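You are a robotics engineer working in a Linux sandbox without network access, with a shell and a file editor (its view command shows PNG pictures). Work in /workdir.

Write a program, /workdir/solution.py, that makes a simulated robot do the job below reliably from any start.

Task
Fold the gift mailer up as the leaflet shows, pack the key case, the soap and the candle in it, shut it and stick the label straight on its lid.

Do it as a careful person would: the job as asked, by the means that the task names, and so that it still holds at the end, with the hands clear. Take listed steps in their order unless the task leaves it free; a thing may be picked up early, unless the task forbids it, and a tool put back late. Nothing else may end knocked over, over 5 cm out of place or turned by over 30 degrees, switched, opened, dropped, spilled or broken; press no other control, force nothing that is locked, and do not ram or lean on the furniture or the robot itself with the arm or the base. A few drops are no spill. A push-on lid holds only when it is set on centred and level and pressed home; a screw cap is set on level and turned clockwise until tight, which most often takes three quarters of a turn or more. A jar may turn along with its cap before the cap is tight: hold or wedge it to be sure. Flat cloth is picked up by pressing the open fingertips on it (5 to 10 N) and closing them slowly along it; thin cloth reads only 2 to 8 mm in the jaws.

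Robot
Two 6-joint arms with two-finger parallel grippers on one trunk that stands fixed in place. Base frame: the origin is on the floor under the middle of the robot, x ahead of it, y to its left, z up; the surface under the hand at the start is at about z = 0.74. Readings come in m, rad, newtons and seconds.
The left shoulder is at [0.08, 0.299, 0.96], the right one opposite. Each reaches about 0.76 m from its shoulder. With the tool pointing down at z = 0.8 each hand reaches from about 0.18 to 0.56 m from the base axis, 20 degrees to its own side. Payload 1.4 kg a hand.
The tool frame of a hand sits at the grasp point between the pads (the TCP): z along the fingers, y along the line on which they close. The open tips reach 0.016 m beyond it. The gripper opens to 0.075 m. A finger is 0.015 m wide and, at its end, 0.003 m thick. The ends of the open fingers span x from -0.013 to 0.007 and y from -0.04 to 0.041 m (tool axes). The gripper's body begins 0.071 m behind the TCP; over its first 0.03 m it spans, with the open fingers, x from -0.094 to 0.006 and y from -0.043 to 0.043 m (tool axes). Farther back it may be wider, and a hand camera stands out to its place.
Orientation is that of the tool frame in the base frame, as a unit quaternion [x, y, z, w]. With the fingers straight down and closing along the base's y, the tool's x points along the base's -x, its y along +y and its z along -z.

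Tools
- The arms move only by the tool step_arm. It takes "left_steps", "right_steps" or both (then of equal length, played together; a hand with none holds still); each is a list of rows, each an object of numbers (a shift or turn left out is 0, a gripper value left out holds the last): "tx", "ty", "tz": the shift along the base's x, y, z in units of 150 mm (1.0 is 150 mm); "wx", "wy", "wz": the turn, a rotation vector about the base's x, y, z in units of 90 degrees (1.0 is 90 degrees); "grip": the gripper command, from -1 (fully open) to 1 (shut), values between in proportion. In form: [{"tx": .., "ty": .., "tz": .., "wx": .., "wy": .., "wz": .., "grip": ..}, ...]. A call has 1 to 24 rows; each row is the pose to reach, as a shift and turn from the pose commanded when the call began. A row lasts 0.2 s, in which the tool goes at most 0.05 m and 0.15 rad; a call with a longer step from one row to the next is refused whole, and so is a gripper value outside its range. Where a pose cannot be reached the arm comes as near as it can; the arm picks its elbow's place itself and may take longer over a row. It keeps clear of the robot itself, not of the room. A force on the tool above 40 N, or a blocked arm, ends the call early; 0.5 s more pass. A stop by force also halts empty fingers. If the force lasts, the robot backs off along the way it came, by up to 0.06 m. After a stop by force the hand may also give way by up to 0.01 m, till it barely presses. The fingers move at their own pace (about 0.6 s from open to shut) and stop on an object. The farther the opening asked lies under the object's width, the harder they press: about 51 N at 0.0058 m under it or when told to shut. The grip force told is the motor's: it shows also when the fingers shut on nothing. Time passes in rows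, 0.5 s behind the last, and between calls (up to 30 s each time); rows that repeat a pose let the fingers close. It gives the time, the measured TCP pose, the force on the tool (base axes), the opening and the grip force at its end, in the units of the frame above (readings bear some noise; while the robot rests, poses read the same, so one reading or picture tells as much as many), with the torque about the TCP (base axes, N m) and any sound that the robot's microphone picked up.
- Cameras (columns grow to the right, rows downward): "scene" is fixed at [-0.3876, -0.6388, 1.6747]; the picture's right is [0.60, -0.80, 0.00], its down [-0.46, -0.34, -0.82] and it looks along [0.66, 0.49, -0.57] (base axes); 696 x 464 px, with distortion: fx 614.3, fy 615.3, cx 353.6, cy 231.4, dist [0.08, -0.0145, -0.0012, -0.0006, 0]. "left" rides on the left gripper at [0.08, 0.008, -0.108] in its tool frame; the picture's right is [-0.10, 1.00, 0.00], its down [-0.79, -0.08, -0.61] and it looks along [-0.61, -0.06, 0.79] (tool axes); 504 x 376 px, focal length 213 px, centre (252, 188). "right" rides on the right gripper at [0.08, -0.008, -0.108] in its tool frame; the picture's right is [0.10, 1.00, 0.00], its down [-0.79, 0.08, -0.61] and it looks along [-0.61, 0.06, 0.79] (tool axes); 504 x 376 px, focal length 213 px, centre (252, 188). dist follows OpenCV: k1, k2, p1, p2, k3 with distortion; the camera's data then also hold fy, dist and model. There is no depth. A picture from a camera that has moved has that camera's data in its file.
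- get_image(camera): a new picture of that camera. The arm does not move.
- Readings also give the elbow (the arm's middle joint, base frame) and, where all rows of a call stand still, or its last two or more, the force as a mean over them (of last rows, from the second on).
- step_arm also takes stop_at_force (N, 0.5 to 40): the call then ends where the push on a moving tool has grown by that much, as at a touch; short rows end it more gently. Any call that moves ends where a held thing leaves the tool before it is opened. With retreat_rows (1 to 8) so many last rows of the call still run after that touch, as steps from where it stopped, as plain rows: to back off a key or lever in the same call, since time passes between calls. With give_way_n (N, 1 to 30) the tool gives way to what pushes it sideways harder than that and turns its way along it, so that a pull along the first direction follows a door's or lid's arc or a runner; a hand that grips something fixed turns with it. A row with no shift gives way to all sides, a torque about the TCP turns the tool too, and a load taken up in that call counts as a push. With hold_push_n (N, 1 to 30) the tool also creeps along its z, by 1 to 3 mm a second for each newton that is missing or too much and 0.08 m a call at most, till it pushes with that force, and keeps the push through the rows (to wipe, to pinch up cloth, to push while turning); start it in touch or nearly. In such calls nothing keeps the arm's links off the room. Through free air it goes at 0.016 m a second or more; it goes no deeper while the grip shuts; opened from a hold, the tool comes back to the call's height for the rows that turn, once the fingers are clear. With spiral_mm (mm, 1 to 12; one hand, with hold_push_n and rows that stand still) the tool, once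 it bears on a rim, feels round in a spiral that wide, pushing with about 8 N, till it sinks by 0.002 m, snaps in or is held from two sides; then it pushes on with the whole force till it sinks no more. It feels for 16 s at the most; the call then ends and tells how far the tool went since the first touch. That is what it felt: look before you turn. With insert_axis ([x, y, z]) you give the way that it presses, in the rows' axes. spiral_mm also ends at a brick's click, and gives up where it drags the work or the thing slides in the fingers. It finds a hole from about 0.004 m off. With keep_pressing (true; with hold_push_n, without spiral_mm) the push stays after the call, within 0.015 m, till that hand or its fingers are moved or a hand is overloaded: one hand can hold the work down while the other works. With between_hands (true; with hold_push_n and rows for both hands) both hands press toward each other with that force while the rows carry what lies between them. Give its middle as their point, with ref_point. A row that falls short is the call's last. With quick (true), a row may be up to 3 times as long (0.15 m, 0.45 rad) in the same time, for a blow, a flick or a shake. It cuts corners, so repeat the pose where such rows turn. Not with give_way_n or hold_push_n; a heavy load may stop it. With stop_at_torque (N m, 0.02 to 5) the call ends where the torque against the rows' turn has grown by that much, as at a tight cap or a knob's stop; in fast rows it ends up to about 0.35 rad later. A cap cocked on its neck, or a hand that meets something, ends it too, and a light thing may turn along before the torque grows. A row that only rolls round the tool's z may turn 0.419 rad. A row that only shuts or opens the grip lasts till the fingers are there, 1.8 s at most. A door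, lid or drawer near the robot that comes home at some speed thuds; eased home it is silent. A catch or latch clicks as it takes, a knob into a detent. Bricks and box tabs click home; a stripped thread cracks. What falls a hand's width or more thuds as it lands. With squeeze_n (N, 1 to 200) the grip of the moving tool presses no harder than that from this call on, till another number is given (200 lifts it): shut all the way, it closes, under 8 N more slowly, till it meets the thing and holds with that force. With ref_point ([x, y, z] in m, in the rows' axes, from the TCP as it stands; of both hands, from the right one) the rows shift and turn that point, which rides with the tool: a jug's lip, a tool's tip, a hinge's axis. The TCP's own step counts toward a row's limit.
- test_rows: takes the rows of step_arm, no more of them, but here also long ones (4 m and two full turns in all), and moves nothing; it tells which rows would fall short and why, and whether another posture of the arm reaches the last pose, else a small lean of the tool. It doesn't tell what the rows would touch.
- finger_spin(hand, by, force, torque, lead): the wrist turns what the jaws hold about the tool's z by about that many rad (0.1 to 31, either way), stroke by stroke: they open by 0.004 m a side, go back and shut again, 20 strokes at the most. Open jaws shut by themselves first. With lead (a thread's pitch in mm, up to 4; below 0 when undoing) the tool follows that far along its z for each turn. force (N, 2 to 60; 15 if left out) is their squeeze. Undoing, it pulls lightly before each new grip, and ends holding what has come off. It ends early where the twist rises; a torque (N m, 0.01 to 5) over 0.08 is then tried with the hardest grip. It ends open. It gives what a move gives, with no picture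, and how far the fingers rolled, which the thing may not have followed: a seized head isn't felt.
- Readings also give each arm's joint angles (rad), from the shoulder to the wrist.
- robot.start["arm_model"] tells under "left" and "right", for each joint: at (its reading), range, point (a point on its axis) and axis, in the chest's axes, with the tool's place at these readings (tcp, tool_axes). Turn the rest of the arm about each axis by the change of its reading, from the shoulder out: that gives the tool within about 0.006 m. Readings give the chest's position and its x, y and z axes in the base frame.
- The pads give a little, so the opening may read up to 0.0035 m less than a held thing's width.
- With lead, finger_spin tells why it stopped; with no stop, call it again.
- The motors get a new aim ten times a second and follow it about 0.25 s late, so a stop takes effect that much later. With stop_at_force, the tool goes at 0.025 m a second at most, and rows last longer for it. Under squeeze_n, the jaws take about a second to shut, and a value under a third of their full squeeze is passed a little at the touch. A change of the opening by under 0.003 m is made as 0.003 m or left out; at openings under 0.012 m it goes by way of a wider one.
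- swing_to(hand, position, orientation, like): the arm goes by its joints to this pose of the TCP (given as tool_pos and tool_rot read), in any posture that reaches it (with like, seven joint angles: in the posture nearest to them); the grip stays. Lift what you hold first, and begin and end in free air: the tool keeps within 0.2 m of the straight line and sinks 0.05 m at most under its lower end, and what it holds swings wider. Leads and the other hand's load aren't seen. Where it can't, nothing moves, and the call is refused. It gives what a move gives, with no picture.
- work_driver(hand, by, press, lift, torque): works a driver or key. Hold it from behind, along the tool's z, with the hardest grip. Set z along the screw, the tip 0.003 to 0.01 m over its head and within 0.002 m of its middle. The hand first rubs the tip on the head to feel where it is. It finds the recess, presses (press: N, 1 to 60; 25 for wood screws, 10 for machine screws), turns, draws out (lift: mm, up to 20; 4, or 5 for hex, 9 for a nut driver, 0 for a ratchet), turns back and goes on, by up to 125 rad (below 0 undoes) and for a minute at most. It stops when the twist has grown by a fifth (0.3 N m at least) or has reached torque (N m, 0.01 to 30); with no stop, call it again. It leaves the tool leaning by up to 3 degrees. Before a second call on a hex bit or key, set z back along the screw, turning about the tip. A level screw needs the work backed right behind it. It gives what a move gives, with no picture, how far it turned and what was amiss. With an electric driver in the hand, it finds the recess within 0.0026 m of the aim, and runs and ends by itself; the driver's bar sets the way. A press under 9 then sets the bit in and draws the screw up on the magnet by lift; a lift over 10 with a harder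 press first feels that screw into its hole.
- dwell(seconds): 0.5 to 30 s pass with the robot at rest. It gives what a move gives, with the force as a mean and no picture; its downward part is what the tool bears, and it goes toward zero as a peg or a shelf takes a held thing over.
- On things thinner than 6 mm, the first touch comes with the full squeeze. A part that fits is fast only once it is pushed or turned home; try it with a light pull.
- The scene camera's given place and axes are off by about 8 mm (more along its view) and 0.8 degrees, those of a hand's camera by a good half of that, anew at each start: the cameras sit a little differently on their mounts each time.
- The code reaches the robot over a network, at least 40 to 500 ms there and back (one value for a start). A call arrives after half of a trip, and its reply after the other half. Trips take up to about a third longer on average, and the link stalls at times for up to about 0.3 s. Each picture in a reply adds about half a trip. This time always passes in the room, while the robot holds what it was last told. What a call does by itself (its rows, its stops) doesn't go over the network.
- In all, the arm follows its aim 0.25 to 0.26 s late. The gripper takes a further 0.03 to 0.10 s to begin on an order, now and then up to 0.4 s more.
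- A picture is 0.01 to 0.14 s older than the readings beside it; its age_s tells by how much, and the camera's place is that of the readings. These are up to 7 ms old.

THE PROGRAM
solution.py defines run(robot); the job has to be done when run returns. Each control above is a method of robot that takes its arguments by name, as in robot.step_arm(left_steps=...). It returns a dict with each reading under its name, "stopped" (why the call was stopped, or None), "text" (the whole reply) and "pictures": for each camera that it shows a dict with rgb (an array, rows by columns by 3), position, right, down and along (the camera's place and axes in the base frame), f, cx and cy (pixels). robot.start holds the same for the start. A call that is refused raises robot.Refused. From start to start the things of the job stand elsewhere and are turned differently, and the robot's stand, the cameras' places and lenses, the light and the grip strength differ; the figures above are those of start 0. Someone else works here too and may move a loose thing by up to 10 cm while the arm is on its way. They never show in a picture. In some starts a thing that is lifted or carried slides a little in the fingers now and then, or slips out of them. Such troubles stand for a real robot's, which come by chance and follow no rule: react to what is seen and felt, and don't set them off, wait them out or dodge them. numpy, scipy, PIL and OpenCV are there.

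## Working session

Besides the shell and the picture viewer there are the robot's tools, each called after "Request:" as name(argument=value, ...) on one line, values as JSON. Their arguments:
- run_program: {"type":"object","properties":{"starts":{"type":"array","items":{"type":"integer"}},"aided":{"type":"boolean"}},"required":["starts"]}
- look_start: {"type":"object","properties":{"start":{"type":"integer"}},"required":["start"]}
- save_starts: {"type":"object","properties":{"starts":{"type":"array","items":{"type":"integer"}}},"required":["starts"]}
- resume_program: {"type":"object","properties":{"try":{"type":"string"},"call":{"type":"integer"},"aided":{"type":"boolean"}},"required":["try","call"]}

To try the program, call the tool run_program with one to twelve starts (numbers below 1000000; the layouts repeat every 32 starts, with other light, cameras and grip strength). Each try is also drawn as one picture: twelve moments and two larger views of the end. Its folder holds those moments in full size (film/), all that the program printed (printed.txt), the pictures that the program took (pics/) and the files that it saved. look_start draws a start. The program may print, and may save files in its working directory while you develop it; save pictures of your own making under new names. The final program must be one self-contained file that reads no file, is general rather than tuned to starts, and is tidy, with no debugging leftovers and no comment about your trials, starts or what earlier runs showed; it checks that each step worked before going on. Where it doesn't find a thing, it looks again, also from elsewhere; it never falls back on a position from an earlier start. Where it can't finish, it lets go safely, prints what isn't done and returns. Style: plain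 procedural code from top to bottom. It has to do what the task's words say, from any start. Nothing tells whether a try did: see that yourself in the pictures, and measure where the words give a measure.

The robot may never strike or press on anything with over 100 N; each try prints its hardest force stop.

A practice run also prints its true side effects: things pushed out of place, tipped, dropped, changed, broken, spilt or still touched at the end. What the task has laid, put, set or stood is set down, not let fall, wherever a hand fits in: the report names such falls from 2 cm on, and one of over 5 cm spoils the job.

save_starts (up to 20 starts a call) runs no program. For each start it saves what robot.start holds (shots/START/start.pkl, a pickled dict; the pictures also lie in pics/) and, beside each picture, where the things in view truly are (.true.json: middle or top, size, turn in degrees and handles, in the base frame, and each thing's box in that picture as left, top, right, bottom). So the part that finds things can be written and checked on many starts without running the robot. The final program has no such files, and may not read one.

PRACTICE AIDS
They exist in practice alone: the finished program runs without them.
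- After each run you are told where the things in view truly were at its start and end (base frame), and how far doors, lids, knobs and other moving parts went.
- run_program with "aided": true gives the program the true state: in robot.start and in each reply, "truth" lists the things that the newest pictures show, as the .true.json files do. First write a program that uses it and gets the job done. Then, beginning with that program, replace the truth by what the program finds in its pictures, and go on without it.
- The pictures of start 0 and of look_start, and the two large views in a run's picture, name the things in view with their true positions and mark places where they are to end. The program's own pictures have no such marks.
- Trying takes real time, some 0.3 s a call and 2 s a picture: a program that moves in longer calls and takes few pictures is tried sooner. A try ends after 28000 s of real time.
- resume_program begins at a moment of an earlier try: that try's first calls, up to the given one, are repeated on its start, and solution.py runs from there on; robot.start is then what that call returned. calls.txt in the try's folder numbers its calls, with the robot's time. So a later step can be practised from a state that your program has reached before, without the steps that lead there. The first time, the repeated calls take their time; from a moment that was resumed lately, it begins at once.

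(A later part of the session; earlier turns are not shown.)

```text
truly, parts that move: gift mailer left front ear turns from 90 (shut) to 0 (open) degrees: -0 at the start, -0 to 172 on the way, 89.5 at the end; gift mailer front wall turns from 90 (shut) to 0 (open) degrees: 0 at the start, -3.8 to 89.9 on the way, 89.3 at the end; gift mailer right front ear turns from 90 (shut) to 0 (open) degrees: -0 at the start, -0 to 172 on the way, 89.9 at the end; gift mailer left lid wing turns from 90 (shut) to 0 (open) degrees: 0 at the start, -0.1 to 172 on the way, 102.4 at the end; gift mailer left back ear turns from 90 (shut) to 0 (open) degrees: 0 at the start, -49.9 to 172 on the way, 89.6 at the end; gift mailer back wall turns from 90 (shut) to 0 (open) degrees: -0 at the start, -0 to 97.4 on the way, 91.1 at the end; gift mailer lid turns from 90 (shut) to 0 (open) degrees: -0 at the start, -9 to 91.5 on the way, 91.5 at the end; gift mailer left outer wall turns from 90 (shut) to 0 (open) degrees: -0 at the start, -1.4 to 90.6 on the way, 89.6 at the end
The mailer is folded, packed, shut and labelled.

start 187: the program ran to its end; ended at 754 s after 462 calls; force stops 0; side effects: none; picture: runs/068_start187/film.png
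truly, at the start (base frame, m): gift mailer middle [0.415, -0.041, 0.741], turned -108.0 degrees; key case middle [0.534, 0.4, 0.748], turned -76.0 degrees; gift mailer inside top [0.418, -0.043, 0.743], turned -108.0 degrees; soap middle [0.575, 0.245, 0.748], turned 46.0 degrees; candle middle [0.348, 0.188, 0.749], turned -71.0 degrees; label middle [0.54, -0.373, 0.815], turned -94.0 degrees; gift mailer right front ear middle [0.302, -0.119, 0.741], turned to -0.0 degrees (shut 90.0, open 0.0); gift mailer right outer wall middle [0.378, -0.159, 0.741], turned to -0.0 degrees (shut 90.0, open 0.0); gift mailer front wall middle [0.333, -0.016, 0.741], turned to 0.0 degrees (shut 90.0, open 0.0); gift mailer right wall top middle [0.366, -0.195, 0.741], turned to -0.0 degrees (shut 90.0, open 0.0); gift mailer right inner wall middle [0.355, -0.23, 0.741], turned to -0.0 degrees (shut 90.0, open 0.0); gift mailer right back ear middle [0.463, -0.169, 0.741], turned to 0.0 degrees (shut 90.0, open 0.0); gift mailer back wall middle [0.497, -0.067, 0.741], turned to -0.0 degrees (shut 90.0, open 0.0); gift mailer left front ear middle [0.366, 0.087, 0.741], turned to -0.0 degrees (shut 90.0, open 0.0); gift mailer left outer wall middle [0.452, 0.076, 0.741], turned to -0.0 degrees (shut 90.0, open 0.0); gift mailer right lid wing middle [0.546, -0.19, 0.741], turned to 0.0 degrees (shut 90.0, open 0.0)
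truly, at the end (base frame, m): gift mailer middle [0.342, 0.021, 0.741], turned -105.0 degrees; key case middle [0.346, 0.025, 0.751], turned -106.0 degrees; gift mailer inside top [0.345, 0.02, 0.743], turned -105.0 degrees; soap middle [0.343, 0.021, 0.768], turned -104.0 degrees; candle middle [0.343, 0.027, 0.786], turned -149.0 degrees; label middle [0.54, -0.373, 0.815], turned -94.0 degrees; gift mailer left wall top middle [0.364, 0.103, 0.81], turned to 91.9 degrees (shut 90.0, open 0.0); label feeder middle [0.577, -0.376, 0.777], turned -94.0 degrees; gift mailer left lid wing middle [0.356, 0.091, 0.818], turned to 102.3 degrees (shut 90.0, open 0.0); gift mailer left outer wall middle [0.365, 0.106, 0.776], turned to 89.6 degrees (shut 90.0, open 0.0); gift mailer tuck flap middle [0.283, 0.036, 0.857], turned to 54.5 degrees (shut 90.0, open 0.0)
truly, parts that move: gift mailer right front ear turns from 90 (shut) to 0 (open) degrees: -0 at the start, -0 to 172 on the way, 90 at the end; gift mailer right outer wall turns from 90 (shut) to 0 (open) degrees: -0 at the start, -1.4 to 90.5 on the way, 89.6 at the end; gift mailer front wall turns from 90 (shut) to 0 (open) degrees: 0 at the start, -4 to 91.1 on the way, 90.8 at the end; gift mailer right wall top turns from 90 (shut) to 0 (open) degrees: -0 at the start, -0 to 99.1 on the way, 92.3 at the end; gift mailer right inner wall turns from 90 (shut) to 0 (open) degrees: -0 at the start, -0 to 109.3 on the way, 86.7 at the end; gift mailer right back ear turns from 90 (shut) to 0 (open) degrees: 0 at the start, -13.8 to 172 on the way, 90 at the end; gift mailer back wall turns from 90 (shut) to 0 (open) degrees: -0 at the start, -0 to 95.6 on the way, 91.1 at the end; gift mailer left front ear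 turns from 90 (shut) to 0 (open) degrees: -0 at the start, -0 to 172 on the way, 89.9 at the end
Stopped because the lid springs open.  Not done: shutting the lid, sticking the label on.
[('shut_box', 1567)] 460

start 188: the program ran to its end; ended at 659 s after 396 calls; force stops 0; side effects: none; picture: runs/068_start188/film.png
truly, at the start (base frame, m): gift mailer middle [0.437, 0.139, 0.741], turned -144.0 degrees; key case middle [0.339, 0.356, 0.748], turned 76.0 degrees; gift mailer inside top [0.439, 0.136, 0.743], turned -144.0 degrees; soap middle [0.502, 0.332, 0.748], turned 15.0 degrees; candle middle [0.568, 0.454, 0.749], turned 62.0 degrees; label middle [0.414, -0.324, 0.815], turned -129.0 degrees; gift mailer right inner wall middle [0.276, 0.023, 0.741], turned to -0.0 degrees (shut 90.0, open 0.0); gift mailer right wall top middle [0.306, 0.045, 0.741], turned to -0.0 degrees (shut 90.0, open 0.0); gift mailer right outer wall middle [0.337, 0.067, 0.741], turned to -0.0 degrees (shut 90.0, open 0.0); gift mailer right back ear middle [0.399, 0.007, 0.741], turned to 0.0 degrees (shut 90.0, open 0.0); gift mailer right front ear middle [0.3, 0.144, 0.741], turned to -0.0 degrees (shut 90.0, open 0.0); gift mailer right lid wing middle [0.453, -0.059, 0.741], turned to 0.0 degrees (shut 90.0, open 0.0); gift mailer back wall middle [0.487, 0.069, 0.741], turned to -0.0 degrees (shut 90.0, open 0.0); gift mailer front wall middle [0.386, 0.208, 0.741], turned to 0.0 degrees (shut 90.0, open 0.0); gift mailer lid middle [0.537, 0.001, 0.741], turned to -0.0 degrees (shut 90.0, open 0.0); gift mailer tuck flap middle [0.584, -0.064, 0.741], turned to -0.0 degrees (shut 90.0, open 0.0)
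truly, at the end (base frame, m): gift mailer middle [0.352, 0.133, 0.741], turned -81.0 degrees; key case middle [0.353, 0.139, 0.751], turned -82.0 degrees; gift mailer inside top [0.356, 0.134, 0.743], turned -81.0 degrees; soap middle [0.354, 0.134, 0.768], turned -81.0 degrees; candle middle [0.355, 0.14, 0.786], turned -40.0 degrees; label middle [0.414, -0.324, 0.815], turned -129.0 degrees; gift mailer left lid wing middle [0.356, 0.206, 0.852], turned to 102.1 degrees (shut 90.0, open 0.0); gift mailer left wall top middle [0.338, 0.217, 0.81], turned to 90.6 degrees (shut 90.0, open 0.0); label feeder middle [0.444, -0.348, 0.777], turned -129.0 degrees; gift mailer left outer wall middle [0.338, 0.22, 0.776], turned to 89.6 degrees (shut 90.0, open 0.0); gift mailer left inner wall middle [0.339, 0.213, 0.777], turned to 88.8 degrees (shut 90.0, open 0.0); gift mailer tuck flap middle [0.35, 0.133, 0.918], turned to 54.8 degrees (shut 90.0, open 0.0); gift mailer lid middle [0.391, 0.139, 0.859], turned to 14.8 degrees (shut 90.0, open 0.0); gift mailer front wall middle [0.301, 0.125, 0.776], turned to 89.6 degrees (shut 90.0, open 0.0); gift mailer back wall middle [0.403, 0.141, 0.776], turned to 89.6 degrees (shut 90.0, open 0.0); gift mailer right lid wing middle [0.379, 0.065, 0.852], turned to 102.9 degrees (shut 90.0, open 0.0)
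truly, parts that move: gift mailer right inner wall turns from 90 (shut) to 0 (open) degrees: -0 at the start, -0 to 110.3 on the way, 87.7 at the end; gift mailer right wall top turns from 90 (shut) to 0 (open) degrees: -0 at the start, -0 to 99.1 on the way, 91.7 at the end; gift mailer right outer wall turns from 90 (shut) to 0 (open) degrees: -0 at the start, -1.4 to 90.5 on the way, 89.6 at the end; gift mailer right back ear turns from 90 (shut) to 0 (open) degrees: 0 at the start, -18.9 to 167.5 on the way, 89.9 at the end; gift mailer right front ear turns from 90 (shut) to 0 (open) degrees: -0 at the start, -0 to 172 on the way, 90 at the end; gift mailer right lid wing turns from 90 (shut) to 0 (open) degrees: 0 at the start, 0 to 172 on the way, 102.9 at the end; gift mailer back wall turns from 90 (shut) to 0 (open) degrees: -0 at the start, -0 to 95.9 on the way, 89.6 at the end; gift mailer front wall turns from 90 (shut) to 0 (open) degrees: 0 at the start, -4 to 89.6 on the way, 89.6 at the end
Stopped because a side wall has sprung open.  Not done: shutting the lid, sticking the label on.
[('shut_box', 1564)] 394
```

```bash
cd /workdir; for d in runs/068_start*; do echo "== $d"; grep -E "^kind|INJECTED|found|shut|pinched" $d/dbg.txt | cut -c1-260; done 2>&1 | head -120; cat src/dev.py
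```

```text
== runs/068_start177
kind 2
<172 -2 89> 5.6 pinched [-0 -0 1|0 -0 -0] fr=90 ba=89 rbe=90 ri=86/90 ro=90 rt=93/90 rw=172
<90 3 115> <41 115 103 103> <53 109> <59 88> <86 57> shut [-0 -2 -0|0 -0 -0] lbe=90 lo=90 ro=90 rt=93 li=52 rw=103 tu=59 li=87/90 lt=93 lw=103
MARK shut 421
<55 97> <56 102 102 103> <69 93 102 103> <75 88 102 103> <66 68> <72 68> <86 48> shut [2 1 -0|1 -0 -0] lbe=90 lo=90 ro=90 rt=92 li=54 rw=103 tu=55 li=87/90 lt=92 lw=102
MARK shut 450
<59 94> <59 97 102 103> <72 89 102 103> <75 87 102 103> <64 68> <73 68> <86 48> shut [2 2 -0|0 0 -1] lbe=90 lo=90 ro=90 rt=92 li=54 rw=103 tu=55 li=87 lt=92 lw=102
MARK shut 479
Stopped because the lid springs open.  Not done: shutting the lid, sticking the label on.
[('shut_box', 1567)] 479
== runs/068_start178
kind 1
INJECTED [('rr', 2)] 229
found [-6 -6 -1|2 0 -0] lbe=90 lfe=90 li=85/90 lo=90 lt=94/90
<172 -1 89> 5.8999999999999995 pinched [-6 -3 -0|0 0 1] fr=89/86 ba=89 ro=90 rbe=90 ri=86/90 rt=93 rw=172
<90 3 115> <40 115 103 103> <38 115> <33 109> <35 115> NOFIT 411 NOFIT 411 shut [-7 -15 -0|-0 0 1] fr=90 ba=90 li=15/91 tu=55/90 li=88 lw=102 lo=90 lt=91 rt=91 rw=103
MARK shut 412
== runs/068_start179
kind 1
INJECTED [('rr', 2)] 238
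NOFIT 246 found [-2 -4 -0|2 -0 -1] lfe=90 li=85/90 lo=90 lt=94/90 lbe=89
STOP 256 stopped in row 5 (left hand):  found [-2 -3 -0|0 -0 0] li=85/90 lo=90 lt=94/90 rfe=97
<172 -2 89?> 5.7 NOFIT 398 pinched [-4 -2 0|-0 -0 -2] fr=89 ba=90 li=-2 rbe=90 rfe=90 ro=90 ri=86/90 rw=172 rt=93/90
<90 2 115> <46 112 103 103> <57 95> <64 73> <86 48> shut [-2 -3 0|0 -0 -0] fr=91 lo=90 lt=92 li=53 ro=90 lw=102 tu=57 rw=103 rt=93
MARK shut 442
<56 99> <55 101 102 103> <68 94 102 103> <75 89 102 103> <64 69> <71 68> <87 40> shut [1 -4 -0|-0 -0 -0] fr=91 lo=90 lt=91 li=54 ro=90 lw=102 tu=55 rw=103 rt=92
MARK shut 471
<58 95> <58 98 102 103> <71 91 102 103> <76 86 102 103> <64 68> <73 68> <87 38> shut [1 -3 0|0 0 -0] fr=91 lo=90 lt=91 li=54 ro=90 lw=102 tu=54 rw=103 rt=92
MARK shut 500
Stopped because the lid springs open.  Not done: shutting the lid, sticking the label on.
[('shut_box', 1567)] 500
== runs/068_start180
kind 2
<172 -0 89?> 5.6 NOFIT 359 pinched [1 -0 -0|1 -0 0] ri=86/90 ro=90 rt=93/90 fr=89 ba=90 lt=93/90 rw=172
<90 3 115> <43 115 103 104> <37 115> <33 111> <38 115> NOFIT 401 NOFIT 401 NOFIT 401 shut [-2 -1 -0|0 -0 -0] li=88 rt=92 fr=90 ba=90 lw=102 lo=90 lt=92 li=16/90 tu=55/90 rw=103
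MARK shut 402
== runs/068_start181
kind 2
low 33 key 75 low 35 key 75 low 12 key 75 low 16 key 75 low 16 key 75 low 13 key 75 low 31 key 75 Stopped because the key case could not be picked up.  Not done: packing the gifts, shutting the lid, sticking the label on.
== runs/068_start182
kind 1
INJECTED [('rr', 2)] 211
found [-7 -5 -1|0 0 2] lbe=90 lfe=90 li=86/90 lo=90 lt=94/90
<172 -0 90> 5.6 pinched [-6 -3 -0|0 -0 1] fr=89 ri=86/90 ro=90 rt=93 ba=90 lt=92 rw=172
<89 5 115> <47 112 103 103> <56 101> <64 74> <86 52> shut [-6 -5 0|0 -0 1] fr=91 ro=90 rt=92 li=53 li=88 lw=103 lo=90 lt=91 rw=103 tu=57
MARK shut 406
<58 94> <59 98 103 103> <71 90 103 103> <76 86 103 103> <63 72> <71 68> <87 46> shut [-5 -4 -0|0 0 1] ro=90 rt=92 ba=91 li=54 li=88 lw=103 lo=90 lt=91 rw=103 tu=55/61
MARK shut 435
<59 94> <59 98 102 103> <71 90 102 103> <77 85 102 103> <64 68> <72 68> <86 49> shut [-2 -4 -0|0 0 1] ro=90 rt=91 ba=91 li=54 li=88 lw=102 lo=90 lt=91 rw=103 tu=55
MARK shut 464
Stopped because the lid springs open.  Not done: shutting the lid, sticking the label on.
[('shut_box', 1567)] 464
== runs/068_start183
kind 0
INJECTED [('rr', 1)] 206
Stopped because the left hand cannot reach [0.4 0.2 1.1].  Not done: folding the mailer, packing the gifts, shutting the lid, sticking the label on.
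== runs/068_start184
kind 0
INJECTED [('rr', 1)] 231
found [-1 3 -1|1 0 0] li=85/90 rfe=97 lfe=90 lo=90 lt=94/90
<172 -1 89?> 5.8999999999999995 pinched [-2 5 -0|0 0 0] fr=89 ba=90 lt=92 ro=90 rt=93/90 ri=86/90 rw=172
<90 3 115> <44 115 103 104> <57 112 103 103> <65 110 102 103> <60 108> <63 107> <92 88> shut [-1 3 -0|-1 0 0] li=88 fr=89 li=92 lw=102 lo=90 lt=91 ro=90 rt=92 ri=88 rw=103 tu=88
MARK shut 426
The mailer is folded, packed, shut and labelled.
== runs/068_start185
kind 1
INJECTED [('rr', 2)] 221
NOFIT 229 found [-2 5 -0|-0 0 -0] lfe=90 lo=90 lt=94/90 li=85/90
<172 -1 90> 5.8 pinched [-4 4 -0|0 -0 -1] fr=89 rw=172 ba=90 lt=93/90 ro=90 rt=93/90 ri=86/90
<90 2 115> <45 115 103 104> <59 92> <64 73> <86 50> shut [-4 2 -0|0 0 -1] fr=91 rw=103 lo=90 lt=92 ro=90 rt=93 li=53 tu=57 lw=102 li=87
MARK shut 424
<60 92> <60 94 102 103> <72 89 102 103> <76 86 102 103> <66 68> <73 68> <87 38> shut [0 5 0|0 0 -1] rw=103 lo=90 lt=92 ro=90 rt=92 li=54 tu=53 lw=102 li=87
MARK shut 453
<60 89> <60 92 102 103> <73 88 102 103> <76 82 102 103> <67 66> <75 66> <87 36> shut [2 4 -0|-0 0 -1] rw=103 lo=90 lt=92 ro=90 rt=92 li=54 tu=52 lw=102 li=88
MARK shut 482
Stopped because the lid springs open.  Not done: shutting the lid, sticking the label on.
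[('shut_box', 1567)] 482
== runs/068_start186
kind 0
INJECTED [('rr', 1)] 246
found [-0 2 -0|1 0 -0] lfe=90 li=85/90 lo=90 lt=94/90 rfe=97
<172 -1 89?> 5.7 NOFIT 391 pinched [0 4 -0|0 -0 0] ba=90 lt=93 rw=172 fr=89 ro=90 ri=86/90 rt=93/90
<90 3 115> <47 111 103 103> <57 112 103 103> <65 109 103 103> STOP 425 stopped in row 5 (left hand):  <63 107> <67 106> <92 88> shut [-0 2 0|-0 -0 0] lw=102 ba=91 li=92 tu=88 li=88 lo=90 lt=92 rw=103 fr=89 ro=90 ri=87 rt=92
MARK shut 439
The mailer is folded, packed, shut and labelled.
== runs/068_start187
kind 2
<172 -1 89?> 5.5 pinched [-2 2 0|0 0 0] ri=86/90 ro=90 rt=93/90 fr=89 ba=90 lt=93 rw=172
<90 4 115> <42 115 103 103> <49 112> <60 89> <86 56> shut [-1 -2 0|0 -0 -0] ro=90 rt=93 fr=91 ba=91 lw=102 lo=90 lt=92 li=52 tu=59 rw=103
MARK shut 402
<59 94> <59 98 102 103> <70 91 102 103> <75 88 102 103> <64 69> <73 68> <87 39> shut [1 -0 -0|-0 -0 -0] ro=90 rt=93 fr=91 lw=102 lo=90 lt=92 li=54 tu=54 rw=103
MARK shut 431
<61 90> <62 95 102 103> <74 87 102 103> <76 86 102 103> <65 68> <72 68> <87 40> shut [1 1 -0|0 0 -0] ro=90 rt=92 fr=91 ba=91 lw=102 lo=90 lt=92 li=54 tu=54 rw=103
MARK shut 460
Stopped because the lid springs open.  Not done: shutting the lid, sticking the label on.
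[('shut_box', 1567)] 460
== runs/068_start188
kind 1
INJECTED [('rr', 2)] 207
NOFIT 215 NOFIT 215 found [1 -1 -0|1 0 -0] ba=89 li=-3 lbe=90 li=86/90 lo=90 lt=93/90
<172 -1 90> 5.7 NOFIT 351 pinched [-0 1 -0|0 0 0] fr=89 ba=90 ri=86/90 rw=172 ro=90 rt=93 lt=92
<90 3 115> <40 115 103 104> <31 115> <35 109> <37 115> NOFIT 393 NOFIT 393 NOFIT 393 shut [2 1 -0|0 -0 -0] fr=90 ba=90 li=15/90 rw=103 rt=92 tu=55/90 lw=102 li=89 lo=90 lt=91
MARK shut 394
Stopped because a side wall has sprung open.  Not done: shutting the lid, sticking the label on.
[('shut_box', 1564)] 394

# ---- development only
import pickle, copy, base64, zlib, warnings, time as _time; warnings.simplefilter("ignore")
LOG = []; DEV = {"tf": {}, "D": np.eye(4), "n0": 0}
np.set_printoptions(precision=1, suppress=True, linewidth=200)
TN = {"base": "", "front": " front wall", "back": " back wall", "lid": " lid", "tuck": " tuck flap"}
TC = {"base": (0, 0), "front": (0, -86), "back": (0, 86), "lid": (0, 170.3), "tuck": (0, 251)}
for _n, _s in (("left", -1), ("right", 1)):
    for _a, _b, _c in (("back ear", "back ear", (107.6, 84.6)), ("front ear", "front ear", (107.6, -84.6)), ("inner", "inner wall", (197.85, 0)), ("wing", "lid wing", (102.2, 170)), ("outer", "outer wall", (122.9, 0)), ("top", "wall top", (160.9, 0))):
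        TN[_n + " " + _a] = f" {_n} {_b}"; TC[_n + " " + _a] = (_c[0] * _s, _c[1])
import builtins as _b
def print(*a, **k):
    with open("dbg.txt", "a") as f: _b.print(*a, **k, file=f)
    if a and (DEV.get("loud") or re.match(r"[A-Z][a-z]* [a-z]|\[\(|SHORT|FAILED|OPEN", str(a[0]))): _b.print(*a, **k)
def snap(): return copy.deepcopy(({k: v for k, v in state.items() if k not in ("robot", "now")}, belief, DEV))
class Spy:
    def __init__(self, robot): self.r = robot; self.start = robot.start; self.Refused = robot.Refused
    def __getattr__(self, name):
        def call(**k):
            r = getattr(self.r, name)(**k); LOG.append([name, dict(r), k.get("camera"), None])
            if r.get("stopped"): print("STOP", calls(), r["stopped"][:30], end=" ")
            if "out of reach" in r["text"]: print("SHORT", calls(), r["text"].split("out of reach")[1][35:110].split("\n")[0])
            if "heard" in r["text"]: print("HEARD", str(r.get("heard"))[:12], end=" ")
            if r.get("truth"): DEV["truth"] = r["truth"]; true_state()
            return r
        return call
def calls(): return DEV["n0"] + len(LOG)
_fit_box = fit_box
def fit_box(pic, start=None):
    before = snap(); share = _fit_box(pic, start)
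    if LOG: LOG[-1][3] = (pic.get("fit"), share, before, pic.get("q"))
    if not share: print("NOFIT", calls(), end=" ")
    return share
MARKS = {}
def mark(name):
    wait(0.5); MARKS[name] = (calls(), snap()); print("MARK", name, calls())
def save(): pickle.dump((LOG, MARKS, DEV["n0"]), open("log.pkl", "wb"))
def restore(robot):
    n, (st, b, d) = pickle.loads(zlib.decompress(base64.b64decode(SAVED)))
    state.update(st, robot=Spy(robot), now=robot.start); belief.update(b); DEV.update(d, n0=n)
def true_state():
    t = {k["name"]: k for k in DEV.get("truth", [])}; F = DEV["tf"]; seen = []
    for n in TN:
        k = t.get("gift mailer" + TN[n])
        if k and "now" in k: F[n] = k["now"]
        if k and (n == "base" or PANELS[n][0] in seen): seen.append(n)
    DEV["fresh"] = [n for n in TN if "gift mailer" + TN[n] in t]
    if len(seen) < 3: return None, F
    P = panel_poses(F)
    A = np.array([apply(P[n], [TC[n][0] / 1000, TC[n][1] / 1000, 0.0013]) for n in seen]); B = np.array([t["gift mailer" + TN[n]]["centre"] for n in seen])
    R = Rotation.align_vectors(B - B.mean(0), A - A.mean(0))[0].as_matrix()
    return DEV["D"] @ pose(B.mean(0) - R @ A.mean(0), R), F
def ab(n): return "".join(w[0] for w in n.split()) if " " in n else n[:2]
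def tell(tag="", est=True):
    B, F = true_state(); b = bends()
    d = "?" if B is None else "%.0f %.0f %.0f|%.0f %.0f %.0f" % (*(untwist(inv(box()) @ B) * np.repeat([1000, 57.3], 3)),)
    print(tag, "[%s]" % d, " ".join("%s=%.0f%s" % (ab(n), v, "/%.0f" % b[n] if est and abs(b[n] - v) > 3 else "") for n, v in F.items() if n in DEV["fresh"] and (abs(v) > 2.5 or abs(b[n]) > 4)))
def ang(*names):
    true_state(); print("<" + " ".join("%.0f" % DEV["tf"].get(n, 0) + "?" * (n not in DEV["fresh"]) for n in names) + ">", end=" ")
def brief(s, point=(1, 0, 16)):
    p = apply(inv(box()) @ where(s), np.array(point) * [1, s, 1] / 1000) * 1000
    print("(%.0f %.0f %.0f|%.0f %.0f %.0f)" % (*p, *(box()[:3, :3] @ force(s))), end=" ")
def align():
    DEV["D"] = np.eye(4); B = true_state()[0]
    if B is not None: DEV["D"] = on_table(box()[0, 3], box()[1, 3], yaw_of(box())) @ inv(on_table(B[0, 3], B[1, 3], yaw_of(B)))
def gt(name):
    k = {k["name"]: k for k in DEV.get("truth", [])}.get(name)
    if k is None: print("{?}", end=" "); return
    c = apply(DEV["D"], k["centre"]); B = true_state()[0]; t = c - tip(where(LEFT))
    print("{tip %.0f %.0f %.0f z%.0f tilt %s" % (*(1000 * t), 1000 * (c[2] - TABLE), k.get("tilt")), "" if B is None or np.linalg.norm(c - B[:3, 3]) > .1 else "box %.0f %.0f %.0f" % (*(1000 * apply(inv(B), c)[:2]), wrap(k["yaw"] - yaw_of(B), 180)), end="} ")
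def guarded(f):
    def run(robot):
        try: f(robot)
        except Exception as e:
            import traceback; print("FAILED", repr(e)[:150], [(k.name, k.lineno) for k in traceback.extract_tb(e.__traceback__)][1:5])
        finally: save()
    run.inner = f
    return run
def lt(tag, E):
    k = {k["name"]: k for k in DEV.get("truth", [])}.get("label")
    print(tag, k and (np.round(1000 * apply(inv(E) @ DEV["D"], k["centre"])), round(wrap(k["yaw"] + yaw_of(DEV["D"]) - yaw_of(E))), k["tilt"], k["foot_top_z"]), np.round(1000 * apply(inv(E), tip(where(RIGHT)))), np.round(force(RIGHT)))
```

```bash
cd /workdir; cat src/g.py; cat src/i.py; cat runs/068_start181/dbg.txt | cut -c1-400 | tail -22
```

```text
# ---------------------------------------------------------------- the gifts

GIFT_HEIGHT = 17
GIFT_SIDE = 0.39
# Each gift's half length and half width (mm), the colour of its sides, and the patches on its top.
# A colour is the logarithm of red over green, of green over blue and half that of green, less those of the table.
GIFTS = {"key case": (42.5, 24, (0.75, -0.3, -0.6), [(42.5, 24, (0.65, -0.22, -0.42))]),
         "soap": (37.5, 23, (-0.08, 0, -0.1), [(37.5, 23, (-0.09, -0.1, 0.17)), (18, 23, (-0.33, 0.22, -0.07))]),
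         "candle": (27, 27, (0.18, 0.6, -0.3), [(27, 27, (0.1, 0.35, -0.1)), (24, 24, (-0.07, -0.09, 0.2))])}


def colour_map(pic, xs, ys, z):
    """A map of the colours at height z against the table round them, in which the mailer and the robot are left out."""
    r, g, b = np.log(cv2.GaussianBlur(pic["rgb"].astype(np.float32), (0, 0), 0.6) + 4).transpose(2, 0, 1)
    colours = np.dstack([r - g, g - b, g / 2])
    wood = np.median(colours[(r - b > 0.25) & (r - g > 0.05) & (r - g < 0.4)], 0)
    f = np.dstack([top_view(pic, c, xs, ys, z) for c in (colours - wood).transpose(2, 0, 1)]).astype(np.float32)
    plain = ((abs(f[..., 0]) < 0.07) & (abs(f[..., 1] - 0.08) < 0.15)).astype(np.float32)
    keep = (f[..., 0] + f[..., 1] > -0.35) & (top_view(pic, pic["teal"], xs, ys, z) < 0.22)
    f -= cv2.blur(np.nan_to_num(f) * plain[..., None], (35, 35)) / (cv2.blur(plain, (35, 35))[..., None] + 0.02)
    return np.where(keep[..., None], np.clip(f, -0.6, (0.8, 0.8, 0.25)), 0).astype(np.float32)


def gift_template(name, yaw, side):
    """The looks and the shape of a gift in a map of 2 mm cells, where its foot shows shifted by side (mm)."""
    length, width, side_colour, patches = GIFTS[name]
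    xy = np.dstack(np.mgrid[-70:71:2, -70:71:2])

    def cover(a, b, shift=0):
        u, v = np.abs((xy - shift) @ rot(EZ, yaw)[:2, :2]).transpose(2, 0, 1)
        return np.clip(0.5 + (a - np.hypot(u, v) if length == width else np.minimum(a - u, b - v)) / 2.5, 0, 1)
    shape = np.max([cover(length, width, t * side) for t in (0, 0.33, 0.67, 1)], 0)
    image = shape[..., None] * side_colour
    for a, b, colour in patches:
        image += cover(a, b)[..., None] * (colour - image)
    return image.astype(np.float32), shape.astype(np.float32)


def match_gift(pic, name, centre, span, floor, yaws):
    """The score, place and yaw of the best match for a gift within span of centre."""
    z, eye, scores = TABLE + (floor + GIFT_HEIGHT) / 1000, camera(pic)[:3, 3], []
    steps = 0.002 * np.arange(-35 - int(span / 0.002), 36 + int(span / 0.002))
    f = colour_map(pic, centre[0] + steps, centre[1] + steps, z)
    for yaw in yaws[:1] if name == "candle" else yaws:
        image, shape = gift_template(name, yaw, (eye[:2] - centre) * GIFT_HEIGHT / (eye[2] - z))
        counts = shape if floor else cv2.dilate(shape, np.ones((7, 7)))
        gain = 2 * cv2.matchTemplate(f, image, cv2.TM_CCORR) - cv2.matchTemplate((f * f).sum(2), counts, cv2.TM_CCORR)
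        scores.append(gain / (image * image).sum())
    k, i, j = np.unravel_index(np.argmax(scores), np.shape(scores))
    return np.max(scores), *(centre + steps[[i + 35, j + 35]]), yaws[k]


def see_gift(pic, name, centre, span, floor=0):
    """The pose of a gift that lies within span of centre, floor mm above the table, or None."""
    n = int(np.ceil(span / 0.1))
    tiles = centre + span * (np.mgrid[1 - n:n:2, 1 - n:n:2].reshape(2, -1).T / n)
    _, x, y, yaw = max(match_gift(pic, name, tile, span / n, floor, np.arange(0, 180, 12)) for tile in tiles)
    score, x, y, yaw = match_gift(pic, name, np.array([x, y]), 0.012, floor, yaw + np.arange(-10, 11, 2))
    pic["score"] = score  #D
    return raised(on_table(x, y, yaw), floor) if score > 0.36 else None


def find_gifts(*names):
    """Look for gifts on the left half of the table, from more and more places."""
    missing = set(names)
    for view in (None, (0.42, 0.33, 5), (0.53, 0.33, 25), (0.31, 0.33, 0), (0.39, 0.5, 10), (0.5, 0.47, 25), (0.35, 0.12, 0), (0.5, 0.12, 20)):
        if not missing:
            return
        if view:
            travel(LEFT, pointing((*view[:2], 0.97), 0, view[2], 0), jaws=75)
        pic = picture(LEFT)
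        for name in sorted(missing):
            G = see_gift(pic, name, np.array([0.46, 0.33]), 0.3)
            if G is not None and (abs((inv(box()) @ G)[:2, 3]) > (0.09, 0.055)).any():
                state["gifts"][name] = G
                missing.remove(name)
    if missing:
        raise Trouble(f"the {min(missing)} is not to be seen")


def gift_grip(name):
    """The best grip across a gift that the left arm can reach, in the room and in the gift's frame, and its lean."""
    G, options = state["gifts"][name], []
    others = [T[:3, 3] for other, T in state["gifts"].items() if other != name and T is not None]
    for turn in range(0, 360, 15 if name == "candle" else 180):
        for lean, skew, shift in ((15, 0, 0), (25, 0, 0), (35, 0, 0), (42, 0, 0), (0, 0, 0), (-15, 0, 0), (0, 20, 0), (0, -20, 0),
                                  *[(far, skew, 5 + abs(skew) / 2.5) for far in (42, 48) for skew in (0, 12, -12, 25, -25)]):
            at = (0 if name == "candle" else shift, 0, 6)
            T = G @ about((0, 0, 0), EZ, turn) @ hand(RIGHT, at, skew, lean)
            if min(slack(LEFT, T), slack(LEFT, raised(T, 70))) > 0.12:
                fingers = apply(T, [(0, -0.04, 0.016), (0, 0.04, 0.016)])
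                room = min([0.07] + [np.linalg.norm(p - finger) for p in others for finger in fingers])
                cost = max(lean, 45 - lean * 2) + abs(skew) + 5 * abs(inverse(LEFT, T)[5]) - 1000 * room
                options.append((cost, T, hand(RIGHT, at, 0, lean), lean))
    if not options:
        raise Trouble(f"the {name} is out of reach")
    return min(options, key=lambda option: option[0])[1:]


def holds_gift(name):
    return -6 < opening(LEFT) - 2 * GIFTS[name][1] < 6


def pick_gift(name, height):
    """Lift a gift so many mm off the table.  Gives the hand's pose in the gift's frame."""
    for _ in range(8):
        if state["gifts"].get(name) is None:
            find_gifts(name)
        above = raised(gift_grip(name)[0], 70)
        travel(LEFT, raised(above, 30) if slack(LEFT, raised(above, 30)) > 0.1 else above, above, jaws=75)
        state["gifts"][name] = see_gift(picture(LEFT), name, state["gifts"][name][:2, 3], 0.1)
        if state["gifts"][name] is None:
            continue
        T, grip, _ = gift_grip(name)
        far, wide = distance(raised(T, 70), above)
        if far > 0.025 or wide > 0.6:
            continue
        go(LEFT, raised(T, 40), raised(T, 22), step=20)
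        G = see_gift(picture(LEFT), name, state["gifts"][name][:2, 3], 0.1)
        print("low", G is not None and "%.0f" % (1000 * distance(G, state["gifts"][name])[0]), end=" ")  #D
        if G is None or distance(G, state["gifts"][name])[0] < 0.01:
            go(LEFT, T, step=6)
            print("dz%.0f" % (1000 * (tip(where(LEFT))[2] - tip(T)[2])), end=" ")  #D
        if tip(where(LEFT))[2] < tip(T)[2] + 0.007:
            settle(LEFT, T)
            set_jaws(LEFT, 0, squeeze_n=30)
        print(name[:3], "%.0f" % opening(LEFT), end=" ")  #D
        if holds_gift(name):
            go(LEFT, raised(T, 20), raised(T, height), step=15)
            if holds_gift(name):
                return grip
        set_jaws(LEFT, 75)
        go(LEFT, raised(T, 70))
    raise Trouble(f"the {name} could not be picked up")


def set_gift_down(name, T):
    """Lower the gift until it bears on something, and let go.  False if it was lost on the way."""
    held = holds_gift(name)
    if held:
        go(LEFT, raised(T, 5), step=12)
        settle(LEFT, raised(T, 4))
        feel_down(LEFT, 12)
        held = holds_gift(name)
        set_jaws(LEFT, opening(LEFT) + 5, squeeze_n=200)
        go(LEFT, raised(T, 22), raised(T, 26), (raised(T, 50), 30), raised(T, 100), step=12)
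    return held


def park_gift(name):
    """Set a gift down in a free place farther to the left, where it lies along the arm."""
    grip, start = pick_gift(name, 32), spot(state["gifts"][name])
    others = [spot(G) for other, G in state["gifts"].items() if other != name and G is not None]
    places = [on_table(x, y, np.angle(0.06 - x + 1j * (0.3 - y), True))
              for x in max(0.35, state["edge"] + 0.04) + np.arange(0, 0.16, 0.05) for y in (0.455, 0.51, 0.565)]
    G = max((G for G in places if min(slack(LEFT, G @ grip), slack(LEFT, raised(G @ grip, 100))) > 0.1),
            key=lambda G: min([0.115] + [abs(spot(G) - other) for other in others]) - 0.02 * abs(spot(G) - start))
    go(LEFT, raised(G @ grip, 32), step=20)
    state["gifts"][name] = G if set_gift_down(name, G @ grip) else None


def park_gifts(*names):
    """Move these gifts if they lie in the mailer's way, or so that the grip on them would not fit into it."""
    for _ in range(12):
        find_gifts(*[name for name in names if state["gifts"].get(name) is None])
        awkward = [name for name in names if state["gifts"][name][1, 3] < GIFT_SIDE + 0.04 or not 15 <= gift_grip(name)[2] <= 42]
        if not awkward:
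            return
        park_gift(max(awkward, key=lambda name: state["gifts"][name][1, 3]))
    raise Trouble("the gifts could not be moved out of the way")


def pack(name, floor):
    """Lay a gift in the middle of the mailer, on what lies there already up to the height floor (mm)."""
    for _ in range(4):
        park_gifts(name)
        grip = pick_gift(name, 70)

        def at(x, y, z):
            return box() @ offset(x, y, z) @ about((0, 0, 0), EZ, 180) @ pose([-tip(grip)[0], 0, 0]) @ grip
        find_box("scene", RIGHT)
        travel(LEFT, at(-190, 170, 190), at(-150, 0, 190))
        go(LEFT, at(-70, -10, 140), at(0, -5, 110))
        settle(LEFT, at(0, 0, 90))
        laid = set_gift_down(name, at(0, 0, floor))
        go(LEFT, (at(-20, -10, 130), 60))
        fell_in = not laid and see_gift(picture(LEFT), name, box()[:2, 3], 0.05, floor) is not None
        print("packed", laid, end=" "); gt(name)  #D
        go(LEFT, at(-70, -10, 150), at(-150, 0, 190), at(-190, 170, 190))
        state["gifts"][name] = None
        if laid or fell_in:
            return
    raise Trouble(f"the {name} is not in the mailer")


def pack_gifts():
    """The mailer is turned along the left arm for this, so that its open lid is clear of the wrist."""
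    slide(LEFT, on_table(0.42, 0, -42))
    let_go(LEFT)
    travel(LEFT, parked(LEFT))
    for level, name in enumerate(GIFTS):
        pack(name, 3 + level * GIFT_HEIGHT)
    mark("packed")  #D


# ---------------------------------------------------------------- the job

def make_room():
    survey()
    find_label()
    travel(RIGHT, parked(RIGHT))
    park_gifts(*GIFTS)


def run(robot):
    begin(robot)
    steps = [("finding the things", make_room), ("folding the mailer", fold_box), ("packing the gifts", pack_gifts),
             ("shutting the lid", shut_box), ("sticking the label on", stick_label)]
    try:
        while steps:
            steps[0][1]()
            steps.pop(0)
        print("The mailer is folded, packed, shut and labelled.")
    except Trouble as trouble:
        print(f"Stopped because {trouble}.  Not done: {', '.join(name for name, _ in steps)}.")
        import traceback; print([(k.name, k.lineno) for k in traceback.extract_tb(trouble.__traceback__)][1:5], calls())  #D
    clear_hands()
kind 2
7 leaflet 0.672 edge 0.176 survey [0 -0 -0|-0 -0 0] 
label (0.41, -0.33, 6, 0) 0.47 -0.33
low 2 dz0 key 48 STOP 28 stopped in row 3 (left hand):  low 2 dz0 key 47 STOP 39 stopped in row 9 (left hand):  low 2 dz2 soa 45 is 0.35 -0.01 -85 flap 2.2 lifted [-1 -0 -0|-0 -0 -0] 
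wall 2.6 NOFIT 87 handed [0 -0 2|0 0 -0] 
book [1 1 1|-1 0 -0] 
wing 2.2 <-1 96? 35> creased [-1 -0 1|-0 0 -0] fr=-3 li=-2 lbe=-22
laid [-0 -1 0|0 0 -0] fr=86 ba=75 li=-2 rbe=-13/-21
MARK laid 120
<172> <172> 19@100 18@102 ears [-0 -0 0|-0 -0 -0] lfe=98 fr=86 ba=92/95 rbe=-13/-20
<91 46 10 88 86?> P13.9/9<70 88 86> 11N P8.9/18<73 88 86> 19N P8.9/23<78 88 86> 23N P9.1/13HEARD click <80 88 88> 10N <94> 20N rolled [1 -1 -0|1 -0 0] lfe=90 li=85/90 fr=88 ba=89/94 rbe=-13/-18
MARK rolled 173
slid [-0 0 2|2 0 0] lfe=90 li=85/90 lo=90 lt=94/90 fr=88 ba=89/93 lbe=90
<172> <171> 17@96 18@100 ears [0 1 1|1 -0 0] lfe=90 li=85/90 lo=90 lt=94/90 rfe=98/95 fr=86 ba=89/92 lbe=90
<91 48 11 89 89?> STOP 209 stopped in row 8 (right hand): P11.5/6<69 89 89?> 6N P8.9/20<71 89 89?> 20N P9.1/11HEARD click <80 89 89?> 12N <94> 19N rolled [-0 -1 0|1 -0 -0] lfe=90 li=85/90 lo=90 lt=94/90 rfe=90 ri=85/90 fr=89 ba=89 li=-3
MARK rolled2 232
slid [1 -0 0|1 -0 -0] lfe=90 li=85/90 lo=90 lt=94/90 rfe=90 ri=85/90 fr=89 ba=89 li=-3
low 33 key 75 low 35 key 75 low 12 key 75 low 16 key 75 low 16 key 75 low 13 key 75 low 31 key 75 Stopped because the key case could not be picked up.  Not done: packing the gifts, shutting the lid, sticking the label on.
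[('pack_gifts', 1771), ('pack', 1746), ('pick_gift', 1703)] 283
```

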